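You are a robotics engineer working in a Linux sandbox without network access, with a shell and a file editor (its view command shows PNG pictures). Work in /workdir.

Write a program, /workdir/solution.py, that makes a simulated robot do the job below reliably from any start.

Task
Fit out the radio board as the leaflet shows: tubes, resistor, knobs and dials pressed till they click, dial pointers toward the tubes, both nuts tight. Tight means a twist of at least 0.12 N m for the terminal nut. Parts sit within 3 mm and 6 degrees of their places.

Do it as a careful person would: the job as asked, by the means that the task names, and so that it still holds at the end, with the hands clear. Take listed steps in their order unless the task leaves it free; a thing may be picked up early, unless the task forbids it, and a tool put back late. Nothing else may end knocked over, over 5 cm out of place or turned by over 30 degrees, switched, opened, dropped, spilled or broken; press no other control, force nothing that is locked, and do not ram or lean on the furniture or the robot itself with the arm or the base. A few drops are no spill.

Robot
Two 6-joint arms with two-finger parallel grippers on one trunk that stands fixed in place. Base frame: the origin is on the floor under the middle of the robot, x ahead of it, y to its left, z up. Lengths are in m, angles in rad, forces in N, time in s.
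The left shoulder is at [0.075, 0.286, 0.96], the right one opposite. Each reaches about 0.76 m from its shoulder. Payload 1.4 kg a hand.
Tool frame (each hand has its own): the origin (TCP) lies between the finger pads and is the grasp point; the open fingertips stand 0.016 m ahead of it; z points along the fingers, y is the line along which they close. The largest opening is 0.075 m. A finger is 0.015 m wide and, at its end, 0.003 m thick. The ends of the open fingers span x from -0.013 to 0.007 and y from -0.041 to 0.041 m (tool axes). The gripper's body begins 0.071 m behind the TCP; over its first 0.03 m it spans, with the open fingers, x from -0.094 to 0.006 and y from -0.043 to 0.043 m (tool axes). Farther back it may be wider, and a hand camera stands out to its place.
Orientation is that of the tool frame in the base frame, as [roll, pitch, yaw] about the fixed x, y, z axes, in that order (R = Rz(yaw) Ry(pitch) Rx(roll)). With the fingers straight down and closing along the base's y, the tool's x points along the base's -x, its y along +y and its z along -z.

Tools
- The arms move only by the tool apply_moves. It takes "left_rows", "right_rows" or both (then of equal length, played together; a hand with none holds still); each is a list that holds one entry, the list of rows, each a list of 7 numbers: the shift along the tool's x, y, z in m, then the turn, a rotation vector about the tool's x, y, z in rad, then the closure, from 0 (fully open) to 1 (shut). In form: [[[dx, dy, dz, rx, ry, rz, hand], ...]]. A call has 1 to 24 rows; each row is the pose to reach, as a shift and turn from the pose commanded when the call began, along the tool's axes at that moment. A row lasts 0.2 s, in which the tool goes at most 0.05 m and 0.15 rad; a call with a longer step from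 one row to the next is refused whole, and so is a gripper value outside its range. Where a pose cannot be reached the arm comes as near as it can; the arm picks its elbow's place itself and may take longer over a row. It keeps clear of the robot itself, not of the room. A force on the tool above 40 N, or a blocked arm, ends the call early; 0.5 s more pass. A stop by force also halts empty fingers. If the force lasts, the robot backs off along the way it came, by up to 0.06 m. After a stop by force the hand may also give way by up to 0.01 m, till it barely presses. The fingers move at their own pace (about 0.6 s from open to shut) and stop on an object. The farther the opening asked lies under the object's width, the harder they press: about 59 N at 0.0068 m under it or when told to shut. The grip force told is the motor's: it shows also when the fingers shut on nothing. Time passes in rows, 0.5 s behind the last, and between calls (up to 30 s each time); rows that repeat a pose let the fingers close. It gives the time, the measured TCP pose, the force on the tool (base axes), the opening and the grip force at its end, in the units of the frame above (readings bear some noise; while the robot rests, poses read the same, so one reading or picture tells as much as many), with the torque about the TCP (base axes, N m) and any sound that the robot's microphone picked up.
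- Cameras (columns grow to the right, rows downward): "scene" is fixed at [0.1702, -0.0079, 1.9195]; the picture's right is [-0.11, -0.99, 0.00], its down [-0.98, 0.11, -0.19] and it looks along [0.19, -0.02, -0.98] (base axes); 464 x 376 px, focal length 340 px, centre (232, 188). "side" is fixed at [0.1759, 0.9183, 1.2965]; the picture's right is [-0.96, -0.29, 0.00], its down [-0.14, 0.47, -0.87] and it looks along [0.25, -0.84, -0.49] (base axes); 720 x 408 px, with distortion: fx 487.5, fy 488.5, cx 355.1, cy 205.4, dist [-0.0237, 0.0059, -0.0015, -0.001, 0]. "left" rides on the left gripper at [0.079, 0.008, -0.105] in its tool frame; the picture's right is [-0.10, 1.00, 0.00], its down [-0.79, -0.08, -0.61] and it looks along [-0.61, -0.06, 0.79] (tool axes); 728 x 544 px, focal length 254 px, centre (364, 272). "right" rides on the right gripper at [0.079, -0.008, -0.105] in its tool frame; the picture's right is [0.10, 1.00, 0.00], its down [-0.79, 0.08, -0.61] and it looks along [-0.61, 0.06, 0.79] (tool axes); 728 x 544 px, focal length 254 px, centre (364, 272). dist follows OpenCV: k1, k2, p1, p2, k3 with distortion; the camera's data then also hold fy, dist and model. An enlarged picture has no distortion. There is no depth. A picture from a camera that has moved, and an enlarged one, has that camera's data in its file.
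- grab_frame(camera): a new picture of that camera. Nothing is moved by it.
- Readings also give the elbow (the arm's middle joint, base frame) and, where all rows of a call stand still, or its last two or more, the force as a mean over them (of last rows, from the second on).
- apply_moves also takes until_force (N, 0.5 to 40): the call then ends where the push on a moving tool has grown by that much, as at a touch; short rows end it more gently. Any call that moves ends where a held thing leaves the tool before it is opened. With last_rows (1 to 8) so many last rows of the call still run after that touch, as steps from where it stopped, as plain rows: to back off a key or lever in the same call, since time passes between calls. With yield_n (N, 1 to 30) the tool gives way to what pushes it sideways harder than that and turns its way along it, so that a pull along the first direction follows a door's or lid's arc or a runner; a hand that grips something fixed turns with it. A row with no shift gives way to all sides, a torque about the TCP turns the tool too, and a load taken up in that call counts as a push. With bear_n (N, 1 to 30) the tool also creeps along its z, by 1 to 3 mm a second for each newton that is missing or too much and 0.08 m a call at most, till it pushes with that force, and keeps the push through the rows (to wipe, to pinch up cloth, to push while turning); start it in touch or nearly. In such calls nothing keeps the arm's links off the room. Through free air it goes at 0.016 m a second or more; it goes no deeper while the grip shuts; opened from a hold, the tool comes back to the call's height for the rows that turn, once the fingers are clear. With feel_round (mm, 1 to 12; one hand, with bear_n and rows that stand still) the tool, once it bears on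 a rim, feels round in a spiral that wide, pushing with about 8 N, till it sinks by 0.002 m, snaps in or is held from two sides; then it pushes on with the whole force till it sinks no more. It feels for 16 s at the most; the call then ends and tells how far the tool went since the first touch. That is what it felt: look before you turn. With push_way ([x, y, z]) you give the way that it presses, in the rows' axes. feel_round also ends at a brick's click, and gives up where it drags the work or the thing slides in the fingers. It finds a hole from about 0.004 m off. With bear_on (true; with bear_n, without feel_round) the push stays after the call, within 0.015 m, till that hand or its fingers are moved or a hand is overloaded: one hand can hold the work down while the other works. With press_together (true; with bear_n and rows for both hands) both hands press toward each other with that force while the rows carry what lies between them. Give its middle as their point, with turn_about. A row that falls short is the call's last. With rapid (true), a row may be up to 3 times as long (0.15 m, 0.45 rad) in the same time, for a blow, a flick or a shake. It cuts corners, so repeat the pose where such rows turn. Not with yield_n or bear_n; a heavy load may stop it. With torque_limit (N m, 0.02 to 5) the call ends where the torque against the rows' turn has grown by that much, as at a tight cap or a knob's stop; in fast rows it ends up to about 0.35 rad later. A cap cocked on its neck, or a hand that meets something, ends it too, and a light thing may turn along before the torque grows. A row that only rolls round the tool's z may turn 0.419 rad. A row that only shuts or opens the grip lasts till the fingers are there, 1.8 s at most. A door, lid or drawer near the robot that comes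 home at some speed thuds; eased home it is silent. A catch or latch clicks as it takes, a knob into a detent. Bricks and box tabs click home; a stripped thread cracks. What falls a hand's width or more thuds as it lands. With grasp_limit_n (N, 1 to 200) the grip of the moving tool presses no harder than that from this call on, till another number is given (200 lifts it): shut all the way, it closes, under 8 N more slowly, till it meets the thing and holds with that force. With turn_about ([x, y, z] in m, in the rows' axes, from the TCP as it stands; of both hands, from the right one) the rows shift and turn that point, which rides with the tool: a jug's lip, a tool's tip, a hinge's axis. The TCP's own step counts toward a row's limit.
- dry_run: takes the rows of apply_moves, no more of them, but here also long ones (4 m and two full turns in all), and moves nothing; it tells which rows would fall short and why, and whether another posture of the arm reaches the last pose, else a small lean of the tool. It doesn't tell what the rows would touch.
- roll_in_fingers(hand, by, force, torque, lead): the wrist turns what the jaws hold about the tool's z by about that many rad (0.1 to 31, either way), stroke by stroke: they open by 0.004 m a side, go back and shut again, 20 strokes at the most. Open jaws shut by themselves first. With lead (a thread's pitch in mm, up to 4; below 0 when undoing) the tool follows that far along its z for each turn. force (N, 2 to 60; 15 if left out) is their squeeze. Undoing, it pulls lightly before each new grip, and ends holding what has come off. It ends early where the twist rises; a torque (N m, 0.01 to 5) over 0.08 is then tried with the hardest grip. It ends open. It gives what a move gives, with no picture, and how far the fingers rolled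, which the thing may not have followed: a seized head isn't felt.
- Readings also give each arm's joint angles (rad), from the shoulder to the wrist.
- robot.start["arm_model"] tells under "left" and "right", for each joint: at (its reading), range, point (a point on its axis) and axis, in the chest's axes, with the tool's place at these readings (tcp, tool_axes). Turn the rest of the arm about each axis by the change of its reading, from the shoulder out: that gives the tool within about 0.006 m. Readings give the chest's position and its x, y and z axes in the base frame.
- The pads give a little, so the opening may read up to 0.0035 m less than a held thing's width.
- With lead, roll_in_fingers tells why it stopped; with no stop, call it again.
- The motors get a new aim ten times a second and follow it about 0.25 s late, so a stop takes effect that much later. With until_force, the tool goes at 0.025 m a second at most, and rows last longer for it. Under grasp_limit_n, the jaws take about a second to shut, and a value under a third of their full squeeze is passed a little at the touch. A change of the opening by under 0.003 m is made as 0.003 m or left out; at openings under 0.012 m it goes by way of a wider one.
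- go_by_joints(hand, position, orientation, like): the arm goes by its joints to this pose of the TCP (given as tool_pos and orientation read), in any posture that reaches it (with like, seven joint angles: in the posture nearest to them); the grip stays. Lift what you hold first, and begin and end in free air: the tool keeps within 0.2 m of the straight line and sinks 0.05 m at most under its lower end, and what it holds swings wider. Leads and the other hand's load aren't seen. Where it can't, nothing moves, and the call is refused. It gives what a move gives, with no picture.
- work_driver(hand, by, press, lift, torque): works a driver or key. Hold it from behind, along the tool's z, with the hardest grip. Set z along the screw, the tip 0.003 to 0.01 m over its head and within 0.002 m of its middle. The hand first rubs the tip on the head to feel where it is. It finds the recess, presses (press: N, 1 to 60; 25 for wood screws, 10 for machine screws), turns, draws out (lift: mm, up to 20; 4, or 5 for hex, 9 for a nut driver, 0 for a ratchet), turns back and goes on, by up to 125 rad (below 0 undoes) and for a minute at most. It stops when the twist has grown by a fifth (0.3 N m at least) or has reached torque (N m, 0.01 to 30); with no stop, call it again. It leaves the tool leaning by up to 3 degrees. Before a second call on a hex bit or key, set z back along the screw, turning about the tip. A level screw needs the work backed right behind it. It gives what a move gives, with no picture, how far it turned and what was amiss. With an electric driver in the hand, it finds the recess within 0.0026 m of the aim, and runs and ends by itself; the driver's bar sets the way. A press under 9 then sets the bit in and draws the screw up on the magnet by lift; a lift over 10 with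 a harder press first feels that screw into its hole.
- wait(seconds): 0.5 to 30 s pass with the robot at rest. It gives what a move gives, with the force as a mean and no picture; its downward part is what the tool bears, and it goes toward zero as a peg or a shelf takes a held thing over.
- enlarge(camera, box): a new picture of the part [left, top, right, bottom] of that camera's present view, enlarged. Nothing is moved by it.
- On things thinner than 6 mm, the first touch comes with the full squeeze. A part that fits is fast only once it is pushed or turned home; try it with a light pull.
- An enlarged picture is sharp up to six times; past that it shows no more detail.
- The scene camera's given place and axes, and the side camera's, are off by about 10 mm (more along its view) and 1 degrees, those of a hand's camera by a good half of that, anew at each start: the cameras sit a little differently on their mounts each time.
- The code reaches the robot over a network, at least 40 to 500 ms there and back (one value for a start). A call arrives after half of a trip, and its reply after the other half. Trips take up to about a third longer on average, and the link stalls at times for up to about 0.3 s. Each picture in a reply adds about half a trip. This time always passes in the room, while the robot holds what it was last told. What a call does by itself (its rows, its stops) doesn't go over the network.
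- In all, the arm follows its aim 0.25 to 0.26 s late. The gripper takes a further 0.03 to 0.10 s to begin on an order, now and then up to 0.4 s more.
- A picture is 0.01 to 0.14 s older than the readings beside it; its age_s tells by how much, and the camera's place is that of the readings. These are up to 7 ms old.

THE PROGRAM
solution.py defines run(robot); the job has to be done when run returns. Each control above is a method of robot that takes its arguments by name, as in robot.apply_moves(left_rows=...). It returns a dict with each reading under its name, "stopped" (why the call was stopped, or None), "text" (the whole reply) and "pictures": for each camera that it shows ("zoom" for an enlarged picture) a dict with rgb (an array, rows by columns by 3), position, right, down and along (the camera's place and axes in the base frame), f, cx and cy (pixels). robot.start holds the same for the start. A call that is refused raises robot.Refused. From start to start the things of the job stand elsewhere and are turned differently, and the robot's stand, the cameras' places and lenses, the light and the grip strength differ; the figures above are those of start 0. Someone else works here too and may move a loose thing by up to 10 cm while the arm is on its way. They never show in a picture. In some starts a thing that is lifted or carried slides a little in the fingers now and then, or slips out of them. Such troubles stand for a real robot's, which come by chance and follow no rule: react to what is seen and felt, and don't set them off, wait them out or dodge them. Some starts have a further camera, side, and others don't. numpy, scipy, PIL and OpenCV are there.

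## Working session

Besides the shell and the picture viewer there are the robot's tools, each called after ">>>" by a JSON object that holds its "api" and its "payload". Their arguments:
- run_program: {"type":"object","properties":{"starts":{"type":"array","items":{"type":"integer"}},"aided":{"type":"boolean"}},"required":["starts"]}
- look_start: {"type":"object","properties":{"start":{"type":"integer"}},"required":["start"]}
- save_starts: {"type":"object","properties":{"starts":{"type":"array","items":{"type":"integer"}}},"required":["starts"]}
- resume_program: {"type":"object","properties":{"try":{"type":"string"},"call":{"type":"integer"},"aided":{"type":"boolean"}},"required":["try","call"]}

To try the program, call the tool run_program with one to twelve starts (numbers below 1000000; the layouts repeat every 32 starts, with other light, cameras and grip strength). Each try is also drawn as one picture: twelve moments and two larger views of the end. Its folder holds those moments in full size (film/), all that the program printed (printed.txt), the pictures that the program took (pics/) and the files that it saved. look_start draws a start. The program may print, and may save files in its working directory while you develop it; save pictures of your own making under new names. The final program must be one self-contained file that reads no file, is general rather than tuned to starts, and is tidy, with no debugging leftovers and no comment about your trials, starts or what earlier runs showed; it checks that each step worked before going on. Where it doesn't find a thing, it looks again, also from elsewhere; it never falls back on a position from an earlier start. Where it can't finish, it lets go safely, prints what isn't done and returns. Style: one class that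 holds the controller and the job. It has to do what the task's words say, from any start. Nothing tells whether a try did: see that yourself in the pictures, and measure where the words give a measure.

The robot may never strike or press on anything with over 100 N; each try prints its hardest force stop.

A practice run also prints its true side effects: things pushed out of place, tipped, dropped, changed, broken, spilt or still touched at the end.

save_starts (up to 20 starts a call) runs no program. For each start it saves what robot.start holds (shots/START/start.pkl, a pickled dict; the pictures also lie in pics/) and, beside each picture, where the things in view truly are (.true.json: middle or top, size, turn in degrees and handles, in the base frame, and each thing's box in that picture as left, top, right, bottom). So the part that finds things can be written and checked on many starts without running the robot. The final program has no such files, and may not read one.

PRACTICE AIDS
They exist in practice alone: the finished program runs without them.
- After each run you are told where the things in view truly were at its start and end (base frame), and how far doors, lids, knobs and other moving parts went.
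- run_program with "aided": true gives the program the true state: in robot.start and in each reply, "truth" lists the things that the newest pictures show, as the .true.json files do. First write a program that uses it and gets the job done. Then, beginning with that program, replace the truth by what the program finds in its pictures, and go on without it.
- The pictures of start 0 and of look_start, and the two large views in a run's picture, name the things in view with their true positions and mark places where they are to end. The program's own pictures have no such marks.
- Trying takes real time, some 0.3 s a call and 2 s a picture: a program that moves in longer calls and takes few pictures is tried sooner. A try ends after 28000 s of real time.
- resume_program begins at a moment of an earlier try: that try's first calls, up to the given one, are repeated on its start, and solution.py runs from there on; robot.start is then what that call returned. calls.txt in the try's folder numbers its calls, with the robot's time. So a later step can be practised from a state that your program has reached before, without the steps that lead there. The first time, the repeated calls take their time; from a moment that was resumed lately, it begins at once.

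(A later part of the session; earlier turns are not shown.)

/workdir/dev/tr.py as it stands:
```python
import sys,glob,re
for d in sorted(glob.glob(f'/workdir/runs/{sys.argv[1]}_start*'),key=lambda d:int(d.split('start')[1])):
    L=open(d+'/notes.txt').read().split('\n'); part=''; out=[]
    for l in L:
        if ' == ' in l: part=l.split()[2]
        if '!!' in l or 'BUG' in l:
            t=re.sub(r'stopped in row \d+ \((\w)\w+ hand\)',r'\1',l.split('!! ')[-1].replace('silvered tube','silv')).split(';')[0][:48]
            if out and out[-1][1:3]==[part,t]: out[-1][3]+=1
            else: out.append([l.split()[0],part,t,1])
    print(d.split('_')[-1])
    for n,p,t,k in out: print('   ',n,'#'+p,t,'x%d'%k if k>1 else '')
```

```bash
cd /workdir && cat src/e_find.py
```

```text
    # Finding things

    def survey(self):
        """Views of the whole table from both hands."""
        views = []
        for hand, side in SIDE.items():
            for x, y, heading, lean in OUTLOOKS:
                angles = self.solve(hand, shift(x, y * side, 0.98) @ pointing(heading * side, lean))
                if not np.isnan(angles).any() and self.clearances(hand, angles, self.obstacles(hand)).min() > 15 * MM:
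                    self.travel(hand, angles)
                    views.append(self.hide_hand(self.look(hand, box=WIDE)))
        return views

    def view_of(self, points, elevation, distance, earlier):
        """Go and look at these points from about this elevation, and from another side than in the earlier views."""
        middle = points.mean(0)

        def cost(rays):
            alike = sum(np.maximum(unit(rays) @ unit(view.pose[:3, 3] - middle) - 0.75, 0) for view in earlier)
            return 2 * abs(np.arcsin(unit(rays)[:, 2]) - elevation) + 4 * length(rays) + 6 * alike

        _, angles, hand = min((self.vantage(hand, middle, cost, distance) for hand in SIDE), key=first_of)
        if angles is None:
            raise Failed("there is no place to look from")
        self.travel(hand, angles)
        return self.hide_hand(self.look(hand, points))

    def search(self, views, parts, least):
        """Find in these views where the given parts lie, if they show with at least this merit; tells whether all do."""
        fixed = self.walls + [place_block(self.board, BOARD_BLOCKS[0])]
        for view in views:
            view.wood, view.usual = wood_map(view, self.table, fixed + self.racks)
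        maps = {height * MM: tint_maps(views, height * MM) for height in (7, 17, 35, 60)}
        for kind_of_part in KINDS.values():
            lost = [part for part in parts if part.kind is kind_of_part]
            if lost:
                taken = fixed + [item for part in self.parts if part.pose is not None
                                 for item in blocks_of(part.kind, part.pose)]
                poses = search_parts(views, maps, kind_of_part, self.table, taken, self.doubt, len(lost), least)
                # Those nearest to the row of sockets go first, before tall tubes stand beside them.
                poses.sort(key=lambda pose: length(((invert(self.board) @ pose)[:2, 3] - (0, 0.1)) * (0.4, 1)))
                for part, pose in zip(lost, poses):
                    part.pose, part.last_seen = pose, middle_of(part.kind, pose)
                note('found', kind_of_part.name, [middle_of(kind_of_part, pose) * 1e3 for pose in poses])
        return all(part.pose is not None for part in parts)

    def calibrate_scene(self):
        """Correct the fixed camera's pose by how it sees the board."""
        whole = to_view(self.robot.start["pictures"]["scene"])
        middle, size = project(whole, self.board[:3, 3]), np.array(whole.clear.shape[::-1])
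        corner = np.clip(middle - size / 5, 0, 0.6 * size)
        box = np.round(np.r_[corner, corner + 0.4 * size], 2).tolist()
        view = to_view(self.robot.enlarge(camera="scene", box=box)["pictures"]["zoom"])
        fit = search_board(view, [self.board] + spot_board(view)[:3])
        note('scene', fit and (fit.share, S(invert(self.board) @ fit.pose)))
        close = fit and abs(heading_of(invert(self.board) @ fit.pose)) < 10 * DEG
        self.scene_pose = self.board @ invert(fit.pose) @ whole.pose if close else whole.pose

    def overview(self):
        """The fixed camera's view of the table, with both arms parked."""
        for hand in SIDE:
            self.park(hand)
        view = to_view(self.robot.grab_frame(camera="scene")["pictures"]["scene"])
        view.pose = self.scene_pose
        for hand in SIDE:
            for centre, radius in zip(*self.balls(hand, PARKED, OPENING)):
                hide(view, square_round(centre, radius))
        return view

    def take_stock(self):
        """Calibrate the arms and find the board, its surroundings and the parts."""
        for hand, arm in self.arms.items():
            arm.width = 0.0
            self.play(hand, [PARKED])
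        for hand in SIDE:
            self.calibrate_arm(hand)
        self.calibrate_scene()
        views = self.survey()
        self.walls, self.racks, self.table = spot_furniture(views, self.board)
        self.doubt = 0.15 * np.clip(length(MAP - self.board[:3, 3]) / 0.1 - 5.2, 0, 1.5)
        self.search(views, self.parts, 0.4)
        self.scene = self.overview()

    def examine(self, part):
        """Look closely at a loose part, from several sides if need be; tells whether it is really there."""
        kind_of_part, views = part.kind, []
        for remaining in (2, 1, 0):
            elevation = 24 if kind_of_part.extras else 55
            views.append(self.view_of(corners_of(kind_of_part, part.pose, 20 * MM), elevation * DEG, (0.16, 0.4), views))
            middle = shift(*middle_of(kind_of_part, part.pose))
            ends = (0,) if is_upright(part.pose) else (0, np.pi)
            fits = [max((check_part(views, kind_of_part, shift(*shake) @ middle @ turn(Z, end) @ invert(middle) @ part.pose)
                         for shake in np.array([(0, 0), (1, 0), (-1, 0), (0, 1), (0, -1)]) * 9 * MM), key=first_of)
                    for end in ends]
            share, pose = fits[-1] if fits[-1][0] > fits[0][0] + 0.06 else fits[0]
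            lead = np.inf
            if kind_of_part.period and share > 0.5 and pose[2, 2] > -0.3:
                lead, spun = max((find_spin(views[-1], kind_of_part, self.refit(views[-1], kind_of_part, pose).pose)
                                  for good, pose in fits if good > 0.8 * share), key=first_of)
                pose = spun if lead > 1 else pose
            note('examine', views[-1].hand, [fit[0] for fit in fits], lead, (middle_of(kind_of_part, pose) - middle[:3, 3]) * 1e3)
            if share > 0.45:
                part.pose, part.last_seen = pose, middle_of(kind_of_part, pose)
                if share > (0.56 if len(views) > 1 else 0.66) and (lead > 2 or not remaining):
                    return True
            elif len(views) > 1 or share < 0.3:
                break
        return False

    def likely_places(self, part):
        """Where to look for a lost part: at what has turned up, where it was last, round there and then everywhere."""
        if part.last_seen is not None:
            known = [item for other in self.parts if other.pose is not None for item in blocks_of(other.kind, other.pose)]
            unexplained = self.arrivals * (np.min([gap_to(known, MAP + (0, 0, z)) for z in (0.01, 0.04)], 0) > 5 * MM)
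            note('arrivals', [point * 1e3 for point in spot_arrivals(unexplained, part.kind)])
            below = np.r_[part.last_seen[:2], TABLE]
            yield from spot_arrivals(unexplained, part.kind) + [below]
            views = []
            for _ in range(3):
                views.append(self.view_of(square_round(below, 0.13), 70 * DEG, (0.28, 0.45), views))
            if self.search(views, [part], 0.5):
                yield part.last_seen
        for _ in range(3):
            if self.search(self.survey(), [part], 0.3):
                yield part.last_seen

    def views_round(self, point, reach):
        """Views of a point from up to three sides, well above whatever may lie there."""
        views, self.reserved = [], [block(shift(*point[:2], TABLE), 0, 0, 0, 0.045, 0.16)]
        with suppress(Failed):
            for elevation in (60, 42, 42):
                views.append(self.view_of(square_round(np.r_[point[:2], TABLE + 0.025], reach), elevation * DEG, (0.18, 0.4), views))
        self.reserved = []
        return views

    def identify(self, part, point):
        """Tells whether a part lies near a point, in whatever way. A doubtful pose has to show twice."""
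        kind_of_part, part.pose, earlier = part.kind, None, None
        things = [item for item in self.things() if not any(item is rack for rack in self.racks)]
        self.doubt += 0.12 * (length((MAP - point)[..., :2]) < 0.03)
        for _ in range(3):
            views = self.views_round(point, 0.6 * kind_of_part.height + 0.035)
            share, pose = find_pose(views, kind_of_part, point, things, self.racks) if len(views) > 1 else (0, None)
            note('identify', point * 1e3, share, pose is not None and (middle_of(part.kind, pose) * 1e3, np.arccos(pose[2, 2].clip(-1, 1)) / DEG))
            if share < 0.42:
                break
            point = middle_of(kind_of_part, pose)
            alike = earlier is not None and abs(carry(pose, kind_of_part.balls[:, :3]) - earlier).max() < 6 * MM
            if share > 0.7 or (share > 0.52 and alike):
                part.pose, part.last_seen = pose, point
                return True
            earlier = carry(pose, kind_of_part.balls[:, :3])
        return False

    def find_again(self, part):
        """Search for a lost part; tells whether it was found."""
        for point in self.likely_places(part):
            if part.pose is not None and self.examine(part):
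                return True
            if self.identify(part, point):
                if part.kind.period:
                    self.examine(part)
                return True
        return False

    def watch_table(self, needed=None):
        """Take a new overview and search for all loose parts that have left their places; one may be needed now."""
        before, self.scene = self.scene, self.overview()
        change, fresh = compare_views(before, self.scene)
        self.arrivals = sample(fresh, map_pixels(self.scene, TABLE + 0.02)) * self.table
        loose = [part for part in self.parts if not part.seated and part.last_seen is not None and part is not needed]
        gone = [part for part in loose
                if part.pose is None or (change_on(self.scene, change, part) > 0.008 and not self.examine(part))]
        note('watch', [part.kind.name for part in gone])
        for part in gone:
            part.pose = None
        if needed and not self.find_again(needed):
            raise Failed("it is not to be found")
        for part in gone:
            if not self.find_again(part):
                part.last_seen = None

    def locate(self, part):
        """Make sure where and how a loose part lies."""
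        if part.pose is None or not self.examine(part):
            part.pose = None
            self.watch_table(part)

    def refit(self, view, kind_of_part, pose):
        """Fit a resting part closely, near a known pose."""
        return fit_part(view, kind_of_part, pose, resting(kind_of_part, pose, 4, 1, 0.4, 6), (7, 4, 2, 1), 0.3 * MM)

    def fit_board(self, view):
        """The board's pose as it shows in a view, whatever may hide some of it."""
        arm, clear = self.arms[view.hand], view.clear.copy()
        self.hide_hand(view)
        for part in self.parts:
            pose = self.tool(view.hand, view.angles) @ invert(arm.grasp) if part is arm.held else part.pose
            for item in [] if pose is None else blocks_of(part.kind, pose):
                hide(view, block_points(item))
        for spread, reaches in ((3, (6, 3, 1.5, 0.8, 0.5)), (8, (14, 9, 6, 3, 1.5, 0.8, 0.5))):
            fit = fit_edges([view], board_edges, self.board, certainty(spread, spread, 2, 0.4, 0.4, spread / 6), reaches)
            note('  board', S(invert(self.board) @ fit.pose), fit.share, fit.count)
            if fit.share > 0.35 or fit.sought < 40:
                view.clear = clear
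                if fit.share <= 0.35:
                    return self.board
                if length((fit.pose - self.board)[:2, 3]) > 7 * MM:
                    self.move_board(fit.pose)
                return fit.pose
        self.board_lost = True
        raise Failed("the board does not show where it was")

    def see_held(self, hand, around=None):
        """Measure how the part sits in the fingers, in a view that also shows the surroundings of a point."""
        arm = self.arms[hand]
        kind_of_part = arm.held.kind
        points = corners_of(kind_of_part, self.tool(hand) @ invert(arm.grasp), 8 * MM)
        view = self.look(hand, points if around is None else np.vstack([points, square_round(around, 0.06)]))
        tool, taken = self.tool(hand, view.angles), invert(arm.first_grasp)
        steady, slid = (fit_part(view, kind_of_part, tool @ taken,
                                 reframe(certainty(slide, 1.5, slide, 0.7, swivel, 0.7), taken), reaches, 0.3 * MM)
                        for slide, swivel, reaches in ((1.5, 0.6, (4, 2, 1, 0.6)), (6, 8, (12, 7, 4, 2, 1, 0.6))))
        fit = slid if slid.share > steady.share + 0.06 else steady
        lead, spun = find_spin(view, kind_of_part, fit.pose) if len(kind_of_part.marks) else (0, fit.pose)
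        spin = heading_of(invert(fit.pose) @ spun)
        pose = fit.pose @ turn(Z, 0.4 * spin * (lead > 2) if abs(spin) < 7 * DEG else spin * (lead > 3))
        note('  held', S(arm.first_grasp @ invert(tool) @ pose), (steady.share, slid.share), lead)
        if fit.share < 0.33:
            raise Failed("it does not show in the fingers")
        arm.grasp = invert(pose) @ tool
        arm.first_grasp = arm.grasp if fit is slid else invert(pose) @ fit.pose @ arm.first_grasp
        return view

    def posture_to_show(self, hand):
        """Motor angles that turn the foot of the held part toward the camera of the other, parked hand."""
        arm, draw, count = self.arms[hand], self.random.uniform, 20000
        camera, foot = self.camera(OTHER[hand], PARKED), invert(arm.grasp)
        rays = unit(np.c_[draw(-1.15, 1.15, count), draw(-0.85, -0.2, count), np.ones(count)])
        tools = shift(*carry(camera, rays * draw(0.2, 0.34, (count, 1))).T) @ to_pose(
            np.c_[0 * rays, Rotation.random(count, self.random).as_rotvec()]) @ arm.grasp
        angles, sight = self.solve(hand, tools), unit((arm.grasp @ invert(tools) @ camera)[:, :3, 3])
        costs = (6 * abs(np.arccos(-sight[:, 2]) - 35 * DEG) + 0.4 * length(angles - arm.target)
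                 + np.exp(-np.minimum(angles - LOWEST, HIGHEST - angles) / 0.12).sum(1))
        best = np.argsort(costs)[:min(np.isfinite(costs).sum(), 300)]
        lines, balls = carry(foot, sight[best, None] * np.linspace(0.02, 0.2, 10)[:, None]), hand_balls(arm.width)
        hidden = (length(lines[:, :, None] - balls[:, :3]) - balls[:, 3]).min((1, 2)) < 8 * MM
        cramped = self.clearances(hand, angles[best], self.obstacles(hand)).min(1) < 30 * MM
        if cramped.all():
            raise Failed("there is no room to show its pins")
        return angles[best[np.argmin(hidden + 2 * cramped)]]

    def see_pins(self, hand):
        """Measure the spin of a held coil with the other hand's camera: from its own, the coil hides its pins."""
        arm = self.arms[hand]
        kind_of_part = arm.held.kind
        for _ in range(3):
            self.travel(hand, self.posture_to_show(hand))
            pose = self.tool(hand) @ invert(arm.grasp)
            view = self.hide_hand(self.look(OTHER[hand], corners_of(kind_of_part, pose, 15 * MM)))
            fit = fit_edges([view], lambda eye: solid_edges(kind_of_part.solid, eye, np.array(SHINY), 1.5 * MM), pose,
                            resting(kind_of_part, pose, 6, 6, 2, 2), (14, 9, 5, 3, 1.5, 1), 0.3 * MM)
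            lead, spun = find_spin(view, kind_of_part, fit.pose)
            spin = turn(Z, -heading_of(invert(pose) @ spun))
            note('pins', S(invert(pose) @ fit.pose), fit.share, lead, heading_of(spin) / DEG)
            if fit.share > 0.4 and lead > 4:
                arm.grasp, arm.first_grasp = spin @ arm.grasp, spin @ arm.first_grasp
                return

    def measure(self, hand, seat):
        """Where the held part is, in the board's frame."""
        view = self.see_held(hand, (self.board @ seat)[:3, 3])
        return invert(self.fit_board(view)) @ self.tool(hand, view.angles) @ invert(self.arms[hand].grasp)

    def see_seated(self, part, hand=None):
        """How far a part on the board is off its known pose, and that pose, as this hand or a fresh view shows it."""
        points = np.vstack([square_round(part.pose[:3, 3], 0.06), corners_of(part.kind, part.pose, 5 * MM)])
        view = self.hide_hand(self.look(hand, points)) if hand else self.view_of(points, 45 * DEG, (0.16, 0.4), [])
        seat = invert(self.board) @ part.pose
        expected = self.fit_board(view) @ seat
        # The mount holds it from the sides, which settles what one view leaves open.
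        fit = fit_part(view, part.kind, expected, resting(part.kind, expected, 1, 3, 1.5, 3), (6, 3, 1.5, 1), 0.2 * MM)
        note('seated', S(invert(expected) @ fit.pose), fit.share)
        return invert(expected) @ fit.pose if fit.share > 0.3 else None, expected
```

```bash
cd /workdir && cat src/f_handle.py src/g_job.py
```

```text
    # Handling

    def aimed(self, hand):
        return self.tool(hand, self.arms[hand].target)

    def grip(self, hand, width):
        arm = self.arms[hand]
        arm.width = width
        self.play(hand, [arm.target], arm.force)
        return self.reply[hand + "_width"]

    def glide(self, hand, pose, spacing=8 * MM, force=FREE):
        """Move the tool straight to a pose."""
        self.play(hand, self.line(hand, self.aimed(hand), pose, spacing), force)

    def bear(self, hand, force, steps=3):
        """Push with a force, by aiming as far off as the soft joints give."""
        self.play(hand, [self.arms[hand].target] * steps, force)

    def close_in(self, hand, part, grasp):
        """Bring the tool by sight to a pose in a resting part's frame, going on only while it is in line."""
        back, lead = BACK_OFF, np.zeros(3)
        goal = part.pose @ grasp @ shift(z=-back)
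        self.travel(hand, self.solve(hand, goal))
        for _ in range(6):
            view = self.hide_hand(self.look(hand, corners_of(part.kind, part.pose, 8 * MM)))
            fit = self.refit(view, part.kind, part.pose)
            if fit.share < 0.33 or length(fit.pose[:3, 3] - part.pose[:3, 3]) > 12 * MM:
                raise Failed("it is no longer where it was")
            part.pose, tool = fit.pose, self.tool(hand, view.angles)
            miss = (invert(tool) @ part.pose @ grasp @ shift(z=-back))[:3, 3]
            note('  see', fit.share, back * 1e3, miss * 1e3, lead * 1e3)
            if not back and length(miss * (1, 0.6, 1)) < 1.7 * MM:
                return
            lead += 0.6 * (invert(tool) @ goal)[:3, 3] * (not back, 1, not back)
            back = max(back - 2 * BACK_OFF / 3, 0) if abs(miss[1]) < 0.6 * GAP else back
            goal = part.pose @ grasp @ shift(z=-back)
            self.glide(hand, goal @ shift(*lead))
        if back:
            raise Failed("the hand does not get in line with it")

    def drag(self, part, hand, touch, way):
        """Draw a part that no grasp reaches toward open ground, under the shut fingertips."""
        self.grip(hand, 0)
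        self.close_in(hand, part, invert(part.pose) @ shift(z=2 * HOVER) @ part.pose @ touch)
        self.glide(hand, shift(z=-2 * HOVER) @ self.aimed(hand), 1.5 * MM, (0, 0, -2.5))
        part.pose = shift(*way) @ part.pose
        self.glide(hand, shift(*way) @ self.aimed(hand), 4 * MM, (0, 0, -2.5))
        self.bear(hand, FREE)
        self.glide(hand, shift(z=LIFT) @ self.aimed(hand))
        self.leave(hand, part)

    def leave(self, hand, part):
        """A part that is left leaning or tipped settles in its own way, so its pose is no longer known."""
        part.last_seen = middle_of(part.kind, part.pose)
        if abs(np.arccos(np.clip(part.pose[2, 2], -1, 1)) - part.kind.tilts[:, 0]).min() > 2 * DEG:
            self.park(hand)
            part.pose = None

    def take(self, hand, part, grasp):
        """Close in on a part and grip it."""
        arm = self.arms[hand]
        self.grip(hand, jaws(part.kind, GAP))
        self.close_in(hand, part, grasp)
        width = self.grip(hand, 0)
        note('gripped', width * 1e3)
        if not -5 * MM < width - jaws(part.kind, 0) < 2 * MM:
            self.grip(hand, jaws(part.kind, GAP))
            raise Failed("the fingers did not close on it properly")
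        arm.grasp = arm.first_grasp = centred(invert(part.pose) @ self.tool(hand))
        arm.held, part.pose = part, None

    def pick(self, hand, part, grasp):
        """Take a part, lift it and see how it sits in the fingers."""
        self.take(hand, part, grasp)
        self.glide(hand, shift(z=LIFT) @ self.aimed(hand))
        self.see_held(hand)

    def let_go(self, hand, pose):
        """Leave the held part at this pose."""
        arm = self.arms[hand]
        self.bear(hand, FREE, 2)
        part, arm.held = arm.held, None
        part.pose, part.last_seen = pose, middle_of(part.kind, pose)
        self.grip(hand, jaws(part.kind, GAP))
        self.glide(hand, self.aimed(hand) @ shift(z=-BACK_OFF))

    def set_down(self, hand, stopovers=None):
        """Put the held part on the bare table, where it can be taken up well again."""
        arm, part = self.arms[hand], self.arms[hand].held
        pose = self.destination(hand, *(stopovers or self.stopovers(part)), LIFT)
        if pose is None:
            raise Failed("there is no room to put it down")
        self.travel(hand, self.solve(hand, shift(z=LIFT) @ pose @ arm.grasp))
        self.see_held(hand)
        self.glide(hand, shift(z=5 * MM) @ pose @ arm.grasp)
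        self.glide(hand, shift(z=-1.5 * MM) @ pose @ arm.grasp, 2 * MM)
        self.let_go(hand, pose)
        note('down', np.arccos(pose[2, 2].clip(-1, 1)) / DEG, describe(pose @ arm.grasp))
        self.leave(hand, part)

    def align(self, hand, seat, play):
        """Bring the held part by sight to a pose on the board."""
        arm, goal = self.arms[hand], self.aimed(hand)
        for gain in (1, 0.7, 0.5, 0.5, 0.5, 0.5):
            self.ease_in(hand, goal, shift(z=-HOVER) @ goal)
            seen = self.measure(hand, seat)
            miss = to_step(invert(seen) @ settle_spin(arm.held.kind, seat, seen))
            note(' align', (seen - seat)[:3, 3] * 1e3, miss[3:] / DEG)
            if length(miss[:3]) > 25 * MM or length(miss[3:]) > 25 * DEG:
                raise Failed("it has shifted in the fingers")
            if length((seen - seat)[:3, 3] * (1, 1, 0.2)) < play and length(miss[3:] * (1, 1, 0.7)) < 1.5 * DEG:
                break
            goal = goal @ invert(arm.grasp) @ to_pose(gain * miss) @ arm.grasp
        return seen

    def enter(self, hand, spot, seat):
        """Lower the held part into its mount; where it lands beside it, lift it and correct the aim."""
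        self.travel(hand, self.solve(hand, self.board @ shift(z=spot.headroom) @ seat @ self.arms[hand].grasp))
        if spot.headroom > spot.entry + 20 * MM:
            self.align(hand, shift(z=spot.headroom) @ seat, 2.5 * MM)
        self.glide(hand, shift(z=spot.entry + HOVER - spot.headroom) @ self.aimed(hand))
        offset = np.zeros(2)
        for attempt, spin in enumerate(np.array([0, 0, 4, -4, 0, 8, -8]) * DEG * bool(spot.kind.extras)):
            seen = self.align(hand, shift(*offset, spot.entry + HOVER) @ seat @ turn(Z, spin), 1 * MM)
            top = self.aimed(hand)
            self.glide(hand, shift(z=spot.lowered - (seen - seat)[2, 3]) @ top, 2 * MM)
            if spot.guided:
                self.bear(hand, (0, 0, -4), 4)
            miss = (self.measure(hand, seat) - seat)[:3, 3]
            note(' probe', miss * 1e3, self.reply[hand + '_wrist_force'], self.sounds[-2:])
            if spot.guided and spot.entry - miss[2] > max(2.5 * MM, 0.32 * spot.entry) and length(miss[:2]) < 4 * MM:
                return self.glide(hand, shift(z=-spot.lowered) @ self.aimed(hand), force=(0, 0, -4))
            if not spot.guided and miss[2] < spot.lowered + 4 * MM and length(miss[:2]) < 1.5 * MM:
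                return None
            self.glide(hand, top)
            offset = np.clip(offset - 0.6 * miss[:2] + self.random.normal(size=2) * 0.25 * MM * attempt, -3 * MM, 3 * MM)
        raise Failed("it does not go into its place")

    def press(self, hand):
        """Push the held part harder and harder; tells whether it clicked."""
        for force in PUSHES:
            if "snap" not in str(self.sounds):
                with suppress(Stopped):
                    self.bear(hand, force)
                note(' press', force, self.sounds[-1], self.reply[hand + '_wrist_force'], self.reply['stopped'] and 'stop')
        return "snap" in str(self.sounds)

    def press_home(self, hand, part, seat):
        """Press the held part until it clicks. Where no click is heard, a light pull tells whether it is fast."""
        height = 0.0
        if not self.press(hand):
            self.bear(hand, FREE)
            height = (self.measure(hand, seat) - seat)[2, 3]
            self.glide(hand, shift(z=height + 8 * MM) @ self.aimed(hand), 3 * MM)
            part.seated = (self.measure(hand, seat) - seat)[2, 3] < height + 3 * MM
            note(' pull', height * 1e3, part.seated)
            if not part.seated:
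                raise Failed("it does not click")
            self.glide(hand, shift(z=-8 * MM) @ self.aimed(hand))
        self.let_go(hand, self.board @ shift(z=height) @ seat)
        if height > 1.5 * MM:
            raise Failed("it sticks short of its place")

    def insert(self, hand, part, pose):
        """Put the held part in its place, let go of it and make sure that it is there."""
        seat = invert(self.board) @ pose
        self.sounds = []
        self.enter(hand, part.place, seat)
        if part.place.snaps:
            part.seated = True
            return self.press_home(hand, part, seat)
        self.let_go(hand, self.board @ seat)
        for witness in (hand, None):
            error, _ = self.see_seated(part, witness)
            if error is not None and length(error[:3, 3]) < 3 * MM and length(to_step(error)[3:]) < 5 * DEG:
                part.seated = True
                return None
        part.pose = part.pose if error is None else part.pose @ error
        raise Failed("it does not sit right")

    def press_again(self, part):
        """Take a part that sticks in its mount anew, and press it home."""
        options = [(cost, hand, grasp) for hand in SIDE for grasp, cost in zip(*self.holds(hand, part, part.pose, LIFT))]
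        if not options:
            raise Failed("no grasp reaches it")
        _, hand, grasp = min(options, key=first_of)
        seat = invert(self.board) @ part.pose
        seat[2, 3] = part.place.seat[2, 3]
        self.sounds = []
        self.take(hand, part, grasp)
        self.press_home(hand, part, seat)

    # Tightening

    def plan_strokes(self, part):
        """The hand, and its grasps in clockwise order, that give the longest free stroke round a nut."""
        seat, best = self.board @ part.place.seat, (0, None, None)
        for hand in SIDE:
            obstacles = self.obstacles(hand, without=part)
            for lean in np.arange(-0.6, 1.1, 0.1):
                grasps = (shift(z=part.kind.grip[1:].mean()) @ pointing(-np.arange(NOTCHES) * 2 * np.pi / NOTCHES, lean)
                          @ shift(2.5 * MM, 0, -8.5 * MM))
                free = sum(self.rate_poses(hand, shift(z=depth) @ seat @ grasps, obstacles, jaws(part.kind, 4 * MM))
                           for depth in (0, -THREAD, LIFT)) < 15
                runs = np.array([np.roll(free, -k) for k in range(NOTCHES // 2)]).cumprod(0).sum(0)
                merit = (runs.max() - 3) * (1 - 0.3 * abs(lean))
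                if merit > best[0]:
                    best = merit, hand, np.roll(grasps, -runs.argmax(), 0)[:runs.max()]
        if best[1] is None:
            raise Failed("there is no room to turn it")
        note('strokes', best[1], len(best[2]), describe(seat @ best[2][len(best[2]) // 2]))
        return best[1:]

    def sweep(self, hand, poses):
        """Pass through these tool poses; gives the twist about the vertical that is felt at the end."""
        angles = self.solve(hand, poses)
        if np.isnan(angles).any(1).all():
            raise Failed("the way leads out of reach")
        self.play(hand, angles[~np.isnan(angles).any(1)])
        return self.reply[hand + "_ft_torque"][2]

    def tighten(self, part):
        """Run a nut down in a light grip, which slips once it is seated, and then pull it tight in a hard one."""
        hand, grasps = self.plan_strokes(part)
        loose, middle = jaws(part.kind, 4 * MM), len(grasps) // 2
        seat = self.board @ part.place.seat
        part.pose = shift(z=part.pose[2, 3] - seat[2, 3]) @ seat
        self.grip(hand, loose)
        self.travel(hand, self.solve(hand, shift(z=LIFT) @ part.pose @ grasps[middle]))
        self.glide(hand, shift(z=12 * MM) @ part.pose @ grasps[middle])
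        self.glide(hand, self.see_seated(part, hand)[1] @ grasps[middle])
        self.sweep(hand, self.aimed(hand) @ invert(grasps[middle]) @ grasps[:middle][::-1])
        advance, idle, passes = PITCH * (len(grasps) - 1) / NOTCHES, [], 0
        for stroke in range(int(1.8 * THREAD / advance) + 4):
            if stroke % round(PITCH / advance) == 0:
                error, pose = self.see_seated(part, hand)
                if error is None:
                    raise Failed("it does not show on its post")
                part.pose, pose = part.pose @ shift(z=error[2, 3]), pose @ shift(z=error[2, 3])
            nearly_down = len(idle) > 1 and seat[2, 3] - part.pose[2, 3] > THREAD - 1.2 * MM
            way = pose @ shift(z=-np.linspace(0, advance, len(grasps))) @ grasps
            self.grip(hand, jaws(part.kind, -1.8 * MM))
            idle.append(self.sweep(hand, way[:-2] if nearly_down else way))
            if nearly_down:
                twist = self.pull_tight(hand, pose, way[-3], np.median(idle))
                passes = passes + 1 + (twist > AMPLE_TWIST) if twist > TWIST else 0
            note(' stroke', stroke, (seat - part.pose)[2, 3] * 1e3, idle[-1], passes, self.reply[hand + '_width'])
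            self.grip(hand, loose)
            if passes >= 4:
                return self.glide(hand, shift(z=LIFT) @ self.aimed(hand))
            if not passes:
                part.pose, pose = part.pose @ shift(z=-advance), pose @ shift(z=-advance)
            self.sweep(hand, way[-3 if nearly_down else -1::-1])
        raise Failed("it does not get tight")

    def pull_tight(self, hand, pose, tool, idle):
        """Turn a nut on by small steps in the hardest grip; gives the highest twist that it has borne."""
        self.grip(hand, 0)
        highest = 0.0
        for angle in np.arange(3, 16, 3) * DEG:
            twist = self.sweep(hand, pose @ turn(Z, [-angle, -angle]) @ invert(pose) @ tool) - idle
            note('  twist', twist, self.sounds[-1])
            highest = max(highest, twist)
            if highest > AMPLE_TWIST or (angle > 5 * DEG and highest < 0.4 * TWIST):
                break
        return highest

    # The job

    def withdraw(self, hand):
        """Draw a hand out of whatever it was at. What may be fast on the board is let go, never lifted."""
        arm = self.arms[hand]
        if arm.held and arm.held.seated:
            self.let_go(hand, self.tool(hand) @ invert(arm.grasp))
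        if arm.held and self.reply[hand + "_width"] < arm.held.kind.grip[0]:
            arm.held.last_seen, arm.held = middle_of(arm.held.kind, self.tool(hand) @ invert(arm.grasp)), None
        if self.clearances(hand, arm.target, self.obstacles(hand)).min() < 8 * MM:
            if not arm.held and self.reply[hand + "_gripper_force"] > 3 and self.reply[hand + "_width"] > 3 * MM:
                self.grip(hand, min(self.reply[hand + "_width"] + 2 * GAP, OPENING))
            ways = [shift(z=LIFT) @ self.aimed(hand), self.aimed(hand) @ shift(z=-LIFT)][::1 if arm.held else -1]
            for pose in [way for way in ways if not np.isnan(self.solve(hand, way)).any()][:1]:
                self.glide(hand, pose)

    def recover(self):
        """After a mishap: draw the hands back, find the board if it is lost and put down what is still held."""
        for hand in SIDE:
            self.withdraw(hand)
        if self.board_lost:
            hand = "right" if self.arms["left"].held else "left"
            for each in (OTHER[hand], hand):
                self.park(each)
            try:
                self.overlook_board(hand)
            finally:
                self.play(hand, [PARKED])
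        for hand, arm in self.arms.items():
            if arm.held:
                self.set_down(hand)
        for hand in SIDE:
            self.park(hand)

    def inspect(self):
        """Look whether the coils and cans, which nothing holds down, are still in their places."""
        standing = [part for part in self.parts if part.pose is not None and (part.kind.extras or part.kind.name == "can")]
        for part in standing:
            covered = any(other.kind.height > part.kind.height and length((other.pose - part.pose)[:2, 3]) < 0.03
                          for other in standing)
            errors = (self.see_seated(part)[0] for _ in range(2))
            if part.seated and not covered and all(error is None or length(error[:3, 3]) > 6 * MM for error in errors):
                print(f"{part.kind.name}: it has left its place")
                part.pose, part.seated, part.done = None, False, False

    def persist(self, step, part):
        """Repeat a step until it tells that it is done or one trouble keeps coming back; tells whether it got there."""
        troubles, troubled = [], False
        for _ in range(14):
            try:
                if troubled:
                    self.recover()
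                    self.inspect()
                    if not part.seated:
                        part.pose = None
                        self.watch_table(part)
                    troubled = False
                if step(part):
                    return True
            except (Failed, self.robot.Refused) as trouble:
                print(f"{part.kind.name}: {trouble}")
                troubles, troubled = troubles + [str(trouble)], True
                if troubles.count(troubles[-1]) > 3:
                    break
        return False

    def fetch(self, part, stopovers=None):
        """Pick a part up, drawing it out first if need be; gives the hand and the stopovers, if it needs one."""
        for _ in range(5):
            self.locate(part)
            plan = self.plan_pick(part, stopovers)
            if plan:
                hand, grasp, stopovers = plan
                note('grasp', hand, describe(part.pose @ grasp))
                self.pick(hand, part, grasp)
                return hand, stopovers
            plan = self.plan_drag(part)
            if plan:
                self.drag(part, *plan)
            elif stopovers:
                break
            else:
                self.make_room(part)
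        raise Failed("no grasp reaches it")

    def move_aside(self, part, reserved):
        """Put a part on the open table, clear of these obstacles."""
        self.reserved = reserved
        stopovers, self.reserved = self.stopovers(part), []
        self.set_down(*self.fetch(part, stopovers))

    def make_room(self, part):
        """Move the loose part aside that is most in the way of reaching this one."""
        middle = middle_of(part.kind, part.pose)
        loose = {length(middle_of(other.kind, other.pose) - middle): other for other in self.parts
                 if other is not part and other.pose is not None and not other.seated}
        if min(loose, default=1) > 0.16:
            raise Failed("it is out of reach")
        self.move_aside(loose[min(loose)], [block(shift(*middle), 0, 0, -0.1, 0.1, 0.16)])

    def keep_reachable(self, part):
        """Move a part to the open table if those fitted before it would shut it in."""
        before = self.parts[:[other is part for other in self.parts].index(True)]
        if part.pose is None or not before or length((invert(self.board) @ part.pose)[:2, 3] / (0.36, 0.27)) > 1:
            return True
        poses = [other.pose for other in before]
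        for other in before:
            other.pose = self.board @ other.place.seat
        shut_in = all(self.holds(hand, part, part.pose, LIFT)[1].min(initial=np.inf) > 4.5 for hand in SIDE)
        reserved = [item for other in before for item in blocks_of(other.kind, other.pose)]
        for other, pose in zip(before, poses):
            other.pose = pose
        if shut_in:
            note('shut in', part.kind.name)
            self.move_aside(part, reserved)
        return True

    def fit(self, part):
        """Take a part to its place, or to a stopover if no single grasp does; tells whether its turn is over."""
        if part is not self.pending()[0]:
            return True
        if not part.seated:
            hand, stopovers = self.fetch(part)
            if part.kind.extras:
                self.see_pins(hand)
            seat = (self.board @ part.place.seat)[None]
            pose = None if stopovers else self.destination(hand, seat, 0, part.place.headroom)
            if pose is None:
                self.set_down(hand, stopovers)
                return False
            note('insert', describe(pose @ self.arms[hand].grasp))
            self.insert(hand, part, pose)
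        elif part.place.snaps:
            self.press_again(part)
        if part.kind.name == "nut":
            self.tighten(part)
        part.done = True
        return True

    def pending(self):
        return [part for part in self.parts if not part.done]

    def review(self):
        """Check the table between two parts, and the board when all are fitted."""
        if self.pending():
            self.watch_table()
        else:
            self.inspect()
        return True

    def build(self):
        try:
            self.take_stock()
            for part in self.parts:
                if not self.persist(self.keep_reachable, part):
                    self.recover()
            for _ in range(2 * len(self.parts)):
                with suppress(Failed, self.robot.Refused):
                    self.review()
                note('==', len(self.parts) - len(self.pending()), [part.kind.name for part in self.pending()[:1]], 't', self.reply['time_s'])
                if not self.pending() or not self.persist(self.fit, self.pending()[0]):
                    break
        except (Failed, self.robot.Refused) as trouble:
            print(f"Cannot go on: {trouble}")
        self.finish()
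        missing = [part.kind.name for part in self.pending()]
        print("Not done: " + ", ".join(missing) if missing else "The radio is fitted out.")

    def finish(self):
        """Let go of everything and draw both arms back."""
        for _ in range(3):
            try:
                return self.recover()
            except (Failed, self.robot.Refused) as trouble:
                print(f"Drawing back: {trouble}")


def run(robot):
    RadioBuilder(robot).build()
```

```bash
cd /workdir && cat tmp/ed.py mk.sh dev/full.py dev/tap.py && cat tmp/u4.py && python dev/tr.py 31 | grep -A14 'start71' | cut -c1-200; cat tmp/t3.py
```

```text
import re
def sub(f,a,b,n=1):
    p='/workdir/src/'+f; s=open(p).read(); assert s.count(a)>=1,(f,a); assert n==0 or s.count(a)==n,(f,a,s.count(a)); open(p,'w').write(s.replace(a,b))
def method(f,name,new):
    """replace a whole def (method or function)"""
    p='/workdir/src/'+f; s=open(p).read(); m=re.search(r'^( *)def '+name+r'\(',s,re.M); assert m,(f,name); ind=m[1]
    e=re.compile(r'\n\n+(?='+ind+r'\S)' if not ind else r'\n\n+(?= {0,4}\S)').search(s,m.end()); end=e.start() if e else len(s.rstrip('\n'))
    open(p,'w').write(s[:m.start()]+new.strip('\n')+s[end:])
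#!/bin/bash
# mk.sh NAME [checkpoint.pkl]
cd /workdir; cat src/[a-y]_*.py dev/tap.py > solution.py
python - "$2" >> solution.py <<'P'
import sys,base64,zlib
print('CHECKPOINT =',repr(base64.b64encode(zlib.compress(open(sys.argv[1],'rb').read())).decode() if sys.argv[1] else ''))
P
cat "dev/$1.py" >> solution.py; python -m py_compile solution.py
import builtins
def print(*a): note('!!', *a)
class Cap(BaseException): pass
def run(robot):
    tap, b = harness(robot); TAP[0] = tap; bugs = [0]; t0 = time.process_time()
    def flush(): open('notes.txt', 'w').write('\n'.join(NOTES) + '\n')
    def guard(f):
        def g(*a):
            if b.reply['time_s'] > 2500 or bugs[0] > 6: raise Cap()
            try: return f(*a)
            except (Failed, robot.Refused): raise
            except Exception as e:
                note('BUG', traceback.format_exc()); bugs[0] += 1; raise Failed('bug ' + repr(e))
        return g
    review = b.review
    def reviewed():
        if all(a.held is None for a in b.arms.values()): checkpoint(tap, b)
        flush(); note('cpu', time.process_time() - t0)
        return review()
    b.review = guard(reviewed); b.fit = guard(b.fit); b.watch_table = guard(b.watch_table); b.inspect = guard(b.inspect)
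    b.keep_reachable = guard(b.keep_reachable)
    if CHECKPOINT: b.take_stock = lambda: None; b.keep_reachable = lambda part: True
    try: b.build()
    except Cap: note('!! CAP'); b.finish()
    except Exception: note('BUG', traceback.format_exc())
    flush(); finish(tap, b)
    builtins.print('not done', [k for k, p in enumerate(b.parts) if not p.done], 'troubles', sum('!!' in n for n in NOTES) - 1, 'bugs', sum('BUG' in n for n in NOTES))


import pickle, time, os, sys, base64, zlib, traceback
np.set_printoptions(precision=2, suppress=True, linewidth=200)
def S(T): return to_step(T) / np.repeat([MM, DEG], 3)
class Tap:
    def __init__(s, robot):
        s._r = robot; s.start = robot.start; s.Refused = robot.Refused; s.n = 0; s.log = []; s.truth = robot.start.get('truth'); s.views = []; s.tag = ''
    def __getattr__(s, name):
        def call(**kw):
            s.n += 1
            r = getattr(s._r, name)(**kw)
            s.log.append(dict(n=s.n, name=name, kw=kw, tag=s.tag, reply={k: v for k, v in r.items() if k != 'pictures'},
                              pics={k: {a: b for a, b in p.items() if a != 'rgb'} for k, p in (r.get('pictures') or {}).items()}))
            if r.get('truth'): s.truth = r['truth']
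            return r
        return call
def harness(robot):
    tap = Tap(robot); b = RadioBuilder.__new__(RadioBuilder)
    if CHECKPOINT:
        st = pickle.loads(zlib.decompress(base64.b64decode(CHECKPOINT)))
        tap.n = st.pop('n'); tap.start = dict(tap.start, pictures=st.pop('lens'))
        for p in tap.start['pictures'].values(): p['rgb'] = np.zeros(p.pop('shape'), np.uint8)
        b.__init__(tap); b.__dict__.update(st)
        for p, pl in zip(b.parts, PLACES): p.kind, p.place = pl.kind, pl
    else: b.__init__(tap)
    look = b.look
    def logged(hand, *a, **kw):
        v = look(hand, *a, **kw)
        tap.views.append(dict(n=tap.n, tag=tap.tag, hand=hand, angles=v.angles, pose=v.pose, errors=b.arms[hand].errors, width=b.reply[hand + '_width'], target=b.arms[hand].target, grasp=b.arms[hand].grasp)); return v
    b.look = logged
    return tap, b
def state(tap, b):
    st = {k: v for k, v in b.__dict__.items() if k != 'robot' and not callable(v)}
    st['reply'] = {k: v for k, v in st['reply'].items() if k not in ('pictures', 'truth', 'arm_model')}
    st['n'] = tap.n; st['lens'] = {k: dict({a: c for a, c in p.items() if a != 'rgb'}, shape=p['rgb'].shape) for k, p in tap.start['pictures'].items()}
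    for p in b.parts: p.kind = p.place = None
    data = pickle.dumps(st)
    for p, pl in zip(b.parts, PLACES): p.kind, p.place = pl.kind, pl
    return data
def checkpoint(tap, b, name=''):
    open(f'ck_{tap.n}.pkl', 'wb').write(state(tap, b))
    if name: print('checkpoint', name, tap.n)
def finish(tap, b):
    pickle.dump(dict(log=tap.log, views=tap.views, arms={h: SimpleNamespace(errors=a.errors) for h, a in b.arms.items()}, board=b.board_history, sightings=b.sightings), open('log.pkl', 'wb'))
def describe(T):
    z = T[:3, 2]; return 'lean %.0f to %.0f cam %.0f tilt %.0f' % (np.arccos(-z[2]) / DEG, np.arctan2(z[1], z[0]) / DEG, np.arcsin(-T[2, 0]) / DEG, np.arcsin(T[2, 1]) / DEG)
def fmt(x):
    if isinstance(x, (float, np.floating)): return '%.2f' % x
    if isinstance(x, np.ndarray): return '[' + ' '.join('%.1f' % v for v in x.ravel()) + ']'
    if isinstance(x, dict): return ' '.join(k[0] + ':' + fmt(v) for k, v in x.items())
    if isinstance(x, (list, tuple)): return '(' + ' '.join(fmt(v) for v in x) + ')'
    return str(x)
NOTES = []; TAP = [None]
def note(*a):
    t = TAP[0]; NOTES.append((f'{t.n} ' if t else '') + ' '.join(fmt(x) for x in a))
import glob,re
for d in sorted(glob.glob('/workdir/runs/02[5678]_*')+glob.glob('/workdir/runs/031_*')):
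    try: L=open(d+'/notes.txt').read().split('\n')
    except: continue
    name=''; prev=''
    for i,l in enumerate(L):
        if ' == ' in l: name=[w for w in ('coil','tube','can','resistor','nut','knob','dial') if w in l]; name=name[0] if name else ''
        m=re.search(r'(\d+) +held \[(.*)\] \((\S+) (\S+)\)',l)
        if m:
            if float(m[4])>float(m[3])+0.055 or float(m[3])<0.45:
                v=[float(x) for x in m[2].split()]
                nxt=[x for x in L[i+1:i+60] if '!!' in x or ' == ' in x][:1]
                print(d[14:].replace('start',''),m[1],name,[round(x) for x in v],m[3],m[4],'prev',prev,nxt[0].split(': ')[-1][:18] if nxt and '!!' in nxt[0] else '')
            prev=m[3]
        if 'gripped' in l: prev='-'
exec(open('/workdir/dev/lib2.py').read())
run,a,b=sys.argv[1],int(sys.argv[2]),int(sys.argv[3]); D=loadlog(run)
for e in D['log']:
    if a<=e['n']<=b and e['name'] not in('enlarge','grab_frame'):
        t=e['reply']['text']; 
        print(e['n'],e['name'],[k for k in e['kw']], '|', [l for l in t.split('\n') if not any(l.startswith(p) for p in ('left_','right_','chest','time_s'))])
```

```bash
cd /workdir && grep -n '!!' runs/031_start71/notes.txt | cut -c1-260 | tail -16; python tmp/u4.py | awk '{print}' | cut -c1-120 | tail -70
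```

```text
740:985 !! dial: the arm falls short
741:987 !! dial: the arm falls short
742:989 !! dial: the arm falls short
743:991 !! dial: the arm falls short
744:993 !! Drawing back: the arm falls short
745:995 !! Drawing back: the arm falls short
746:997 !! Drawing back: the arm falls short
747:997 !! Not done: dial, dial
025_0 190 tube [1, 0, 0, 0, 0, 0] 0.41 0.40 prev 0.42 the board does not
025_0 192 tube [0, -1, 0, -1, 0, 0] 0.36 0.36 prev 0.41 it is not to be fo
025_6 191 tube [0, 0, 0, 0, 0, 0] 0.67 0.75 prev 0.78 
025_6 199 tube [6, -1, 0, 0, -5, 0] 0.68 0.76 prev 0.74 
025_7 86 tube [-1, 0, 1, -1, -4, 0] 0.55 0.62 prev 0.56 
025_7 193 tube [2, 0, 3, 0, -1, 0] 0.27 0.24 prev 0.59 no grasp reaches i
025_7 293 tube [2, 0, 1, 1, 0, 0] 0.29 0.29 prev - the held thing lef
025_7 384 tube [1, 1, -1, 0, 0, 0] 0.17 0.17 prev 0.64 it does not show i
025_7 386 tube [11, 9, -1, 9, -10, 1] 0.24 0.29 prev 0.17 the board does not
025_7 473 tube [-7, -21, 2, -15, 5, 1] 0.42 0.63 prev 0.71 
025_7 549 tube [17, -3, -1, -2, -12, 0] 0.26 0.39 prev 0.71 the board does not
025_9 154 tube [-8, -4, 11, -2, 6, 0] 0.33 0.40 prev - the board does not
025_9 158 tube [3, 0, 1, 0, 0, 0] 0.39 0.35 prev 0.33 the board does not
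025_9 161 tube [15, 6, -7, 5, -16, 1] 0.26 0.33 prev 0.39 the board does not
025_9 343 tube [-7, 5, 6, 2, 5, 0] 0.33 0.40 prev 0.59 the board does not
027_10 154 tube [3, 0, 0, 0, -4, 0] 0.71 0.79 prev 0.75 
027_11 501 tube [13, -6, -4, -2, -8, 0] 0.23 0.32 prev 0.83 it does not show i
027_12 218 tube [22, -11, 2, -7, -16, -1] 0.54 0.69 prev 0.78 it has shifted in 
027_12 223 tube [-20, 14, 4, 10, 16, -1] 0.60 0.72 prev 0.62 
027_14 560 resistor [13, 1, 7, 0, -9, 0] 0.70 0.83 prev 0.75 it does not click
027_16 248 tube [0, 0, 0, 0, 0, 0] 0.75 0.81 prev - 
027_19 460 can [-2, 1, 0, 2, 4, 0] 0.76 0.84 prev - 
027_19 464 can [-3, 2, 1, -1, -2, 0] 0.76 0.83 prev 0.76 
027_19 491 resistor [12, 2, 7, 1, -8, 0] 0.71 0.78 prev - it does not click
027_19 511 resistor [0, -1, -1, 0, -4, 0] 0.66 0.73 prev 0.76 it does not click
027_19 544 resistor [12, 2, 6, 1, -9, 0] 0.71 0.78 prev 0.73 
027_3 251 tube [-17, 0, 0, 0, -1, 0] 0.41 0.75 prev - 
027_3 472 coil [-1, 0, -4, 0, 0, 12] 0.62 0.78 prev 0.81 
027_5 268 tube [1, 0, -1, 0, 0, 0] 0.37 0.39 prev 0.86 it does not show i
027_5 270 tube [0, 1, -1, 1, 0, 0] 0.40 0.41 prev 0.37 it does not show i
027_5 272 tube [-1, 0, -1, -1, 0, 0] 0.39 0.39 prev 0.40 it does not show i
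027_5 274 tube [0, -1, -1, -1, 0, 0] 0.38 0.38 prev 0.39 it does not show i
027_5 276 tube [-1, 1, -1, 0, 0, 0] 0.33 0.37 prev 0.38 it does not show i
027_5 278 tube [0, 1, -1, 0, 0, 0] 0.32 0.34 prev 0.33 it does not show i
027_8 526 can [0, -1, -1, -4, 2, 0] 0.80 0.86 prev - 
028_33 667 can [-1, 0, 0, 6, 11, -1] 0.63 0.87 prev - 
028_34 460 knob [4, 1, 0, 0, 4, 0] 0.60 0.67 prev - 
028_34 527 knob [2, 1, 2, 0, -7, 0] 0.72 0.91 prev 0.70 
028_35 306 resistor [1, 0, 0, 0, 0, 0] 0.59 0.65 prev - 
028_36 494 can [5, 2, -3, 2, -4, 0] 0.83 0.89 prev 0.80 
028_43 95 coil [1, -2, -6, 0, 0, 0] 0.49 0.75 prev - 
031_67 249 tube [5, -1, 0, 0, -5, 0] 0.69 0.75 prev 0.77 
031_67 269 tube [-1, 0, 0, 0, 0, 0] 0.72 0.78 prev 0.74 
031_69 242 tube [0, -1, -2, -1, 0, 0] 0.71 0.77 prev 0.82 
031_71 561 resistor [0, 0, -3, 0, 0, 0] 0.61 0.76 prev - 
031_71 612 nut [0, 0, -2, -2, -3, 0] 0.89 0.95 prev 0.87 
031_71 953 dial [0, 0, 2, -2, 2, 0] 0.72 0.80 prev 0.82 the arm falls shor
031_72 570 can [-2, 0, 1, 1, 3, 0] 0.81 0.90 prev 0.84 
031_72 605 resistor [6, 0, -5, 0, 5, 0] 0.70 0.79 prev - it does not click
031_72 626 resistor [3, 0, -3, 0, 8, 0] 0.80 0.88 prev 0.81 it does not click
031_75 386 tube [0, 0, -2, 0, 0, 0] 0.37 0.38 prev 0.82 it does not show i
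031_75 388 tube [-7, 2, -2, 1, 3, 0] 0.30 0.37 prev 0.37 it does not show i
031_75 390 tube [-2, 1, -1, 1, 0, 0] 0.32 0.36 prev 0.30 it does not show i
031_75 452 tube [-1, -1, -2, 0, 0, 0] 0.35 0.36 prev 0.85 it does not show i
031_75 454 tube [-1, 0, -1, 0, 0, 0] 0.34 0.35 prev 0.35 it does not show i
031_75 457 tube [0, 0, -2, 0, 0, 0] 0.24 0.29 prev 0.34 it does not show i
031_77 368 tube [11, 1, 0, 1, -11, 0] 0.65 0.74 prev 0.76 
031_77 371 tube [-12, 0, 1, 0, 10, 0] 0.67 0.76 prev 0.65 
031_77 438 tube [-11, 1, 4, 0, 1, 0] 0.67 0.80 prev 0.78 
031_80 116 tube [10, 1, 0, 0, -5, 0] 0.66 0.74 prev 0.75 
031_80 121 tube [-7, 0, 0, 0, 5, 0] 0.67 0.73 prev 0.72 
031_81 121 tube [-2, 0, -5, 0, 2, 0] 0.67 0.79 prev 0.73 
031_81 229 tube [-6, -2, 1, -1, 4, 0] 0.71 0.79 prev 0.75 
031_81 245 tube [-2, -1, 0, -1, 2, 0] 0.74 0.82 prev 0.73 
031_81 247 tube [-1, -1, 0, -1, 1, 0] 0.72 0.80 prev 0.74 
031_81 296 tube [4, 0, -5, 0, -2, 0] 0.60 0.68 prev 0.65 it has shifted in 
031_81 303 tube [24, 3, 25, 0, 0, 1] 0.25 0.27 prev 0.50 it does not show i
031_81 307 tube [23, 3, 23, 0, 1, 1] 0.43 0.33 prev 0.25 
031_81 413 tube [2, -1, -4, 1, -8, 0] 0.56 0.70 prev - 
031_81 418 tube [-1, 0, 2, 1, -4, 0] 0.70 0.79 prev 0.56 
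```

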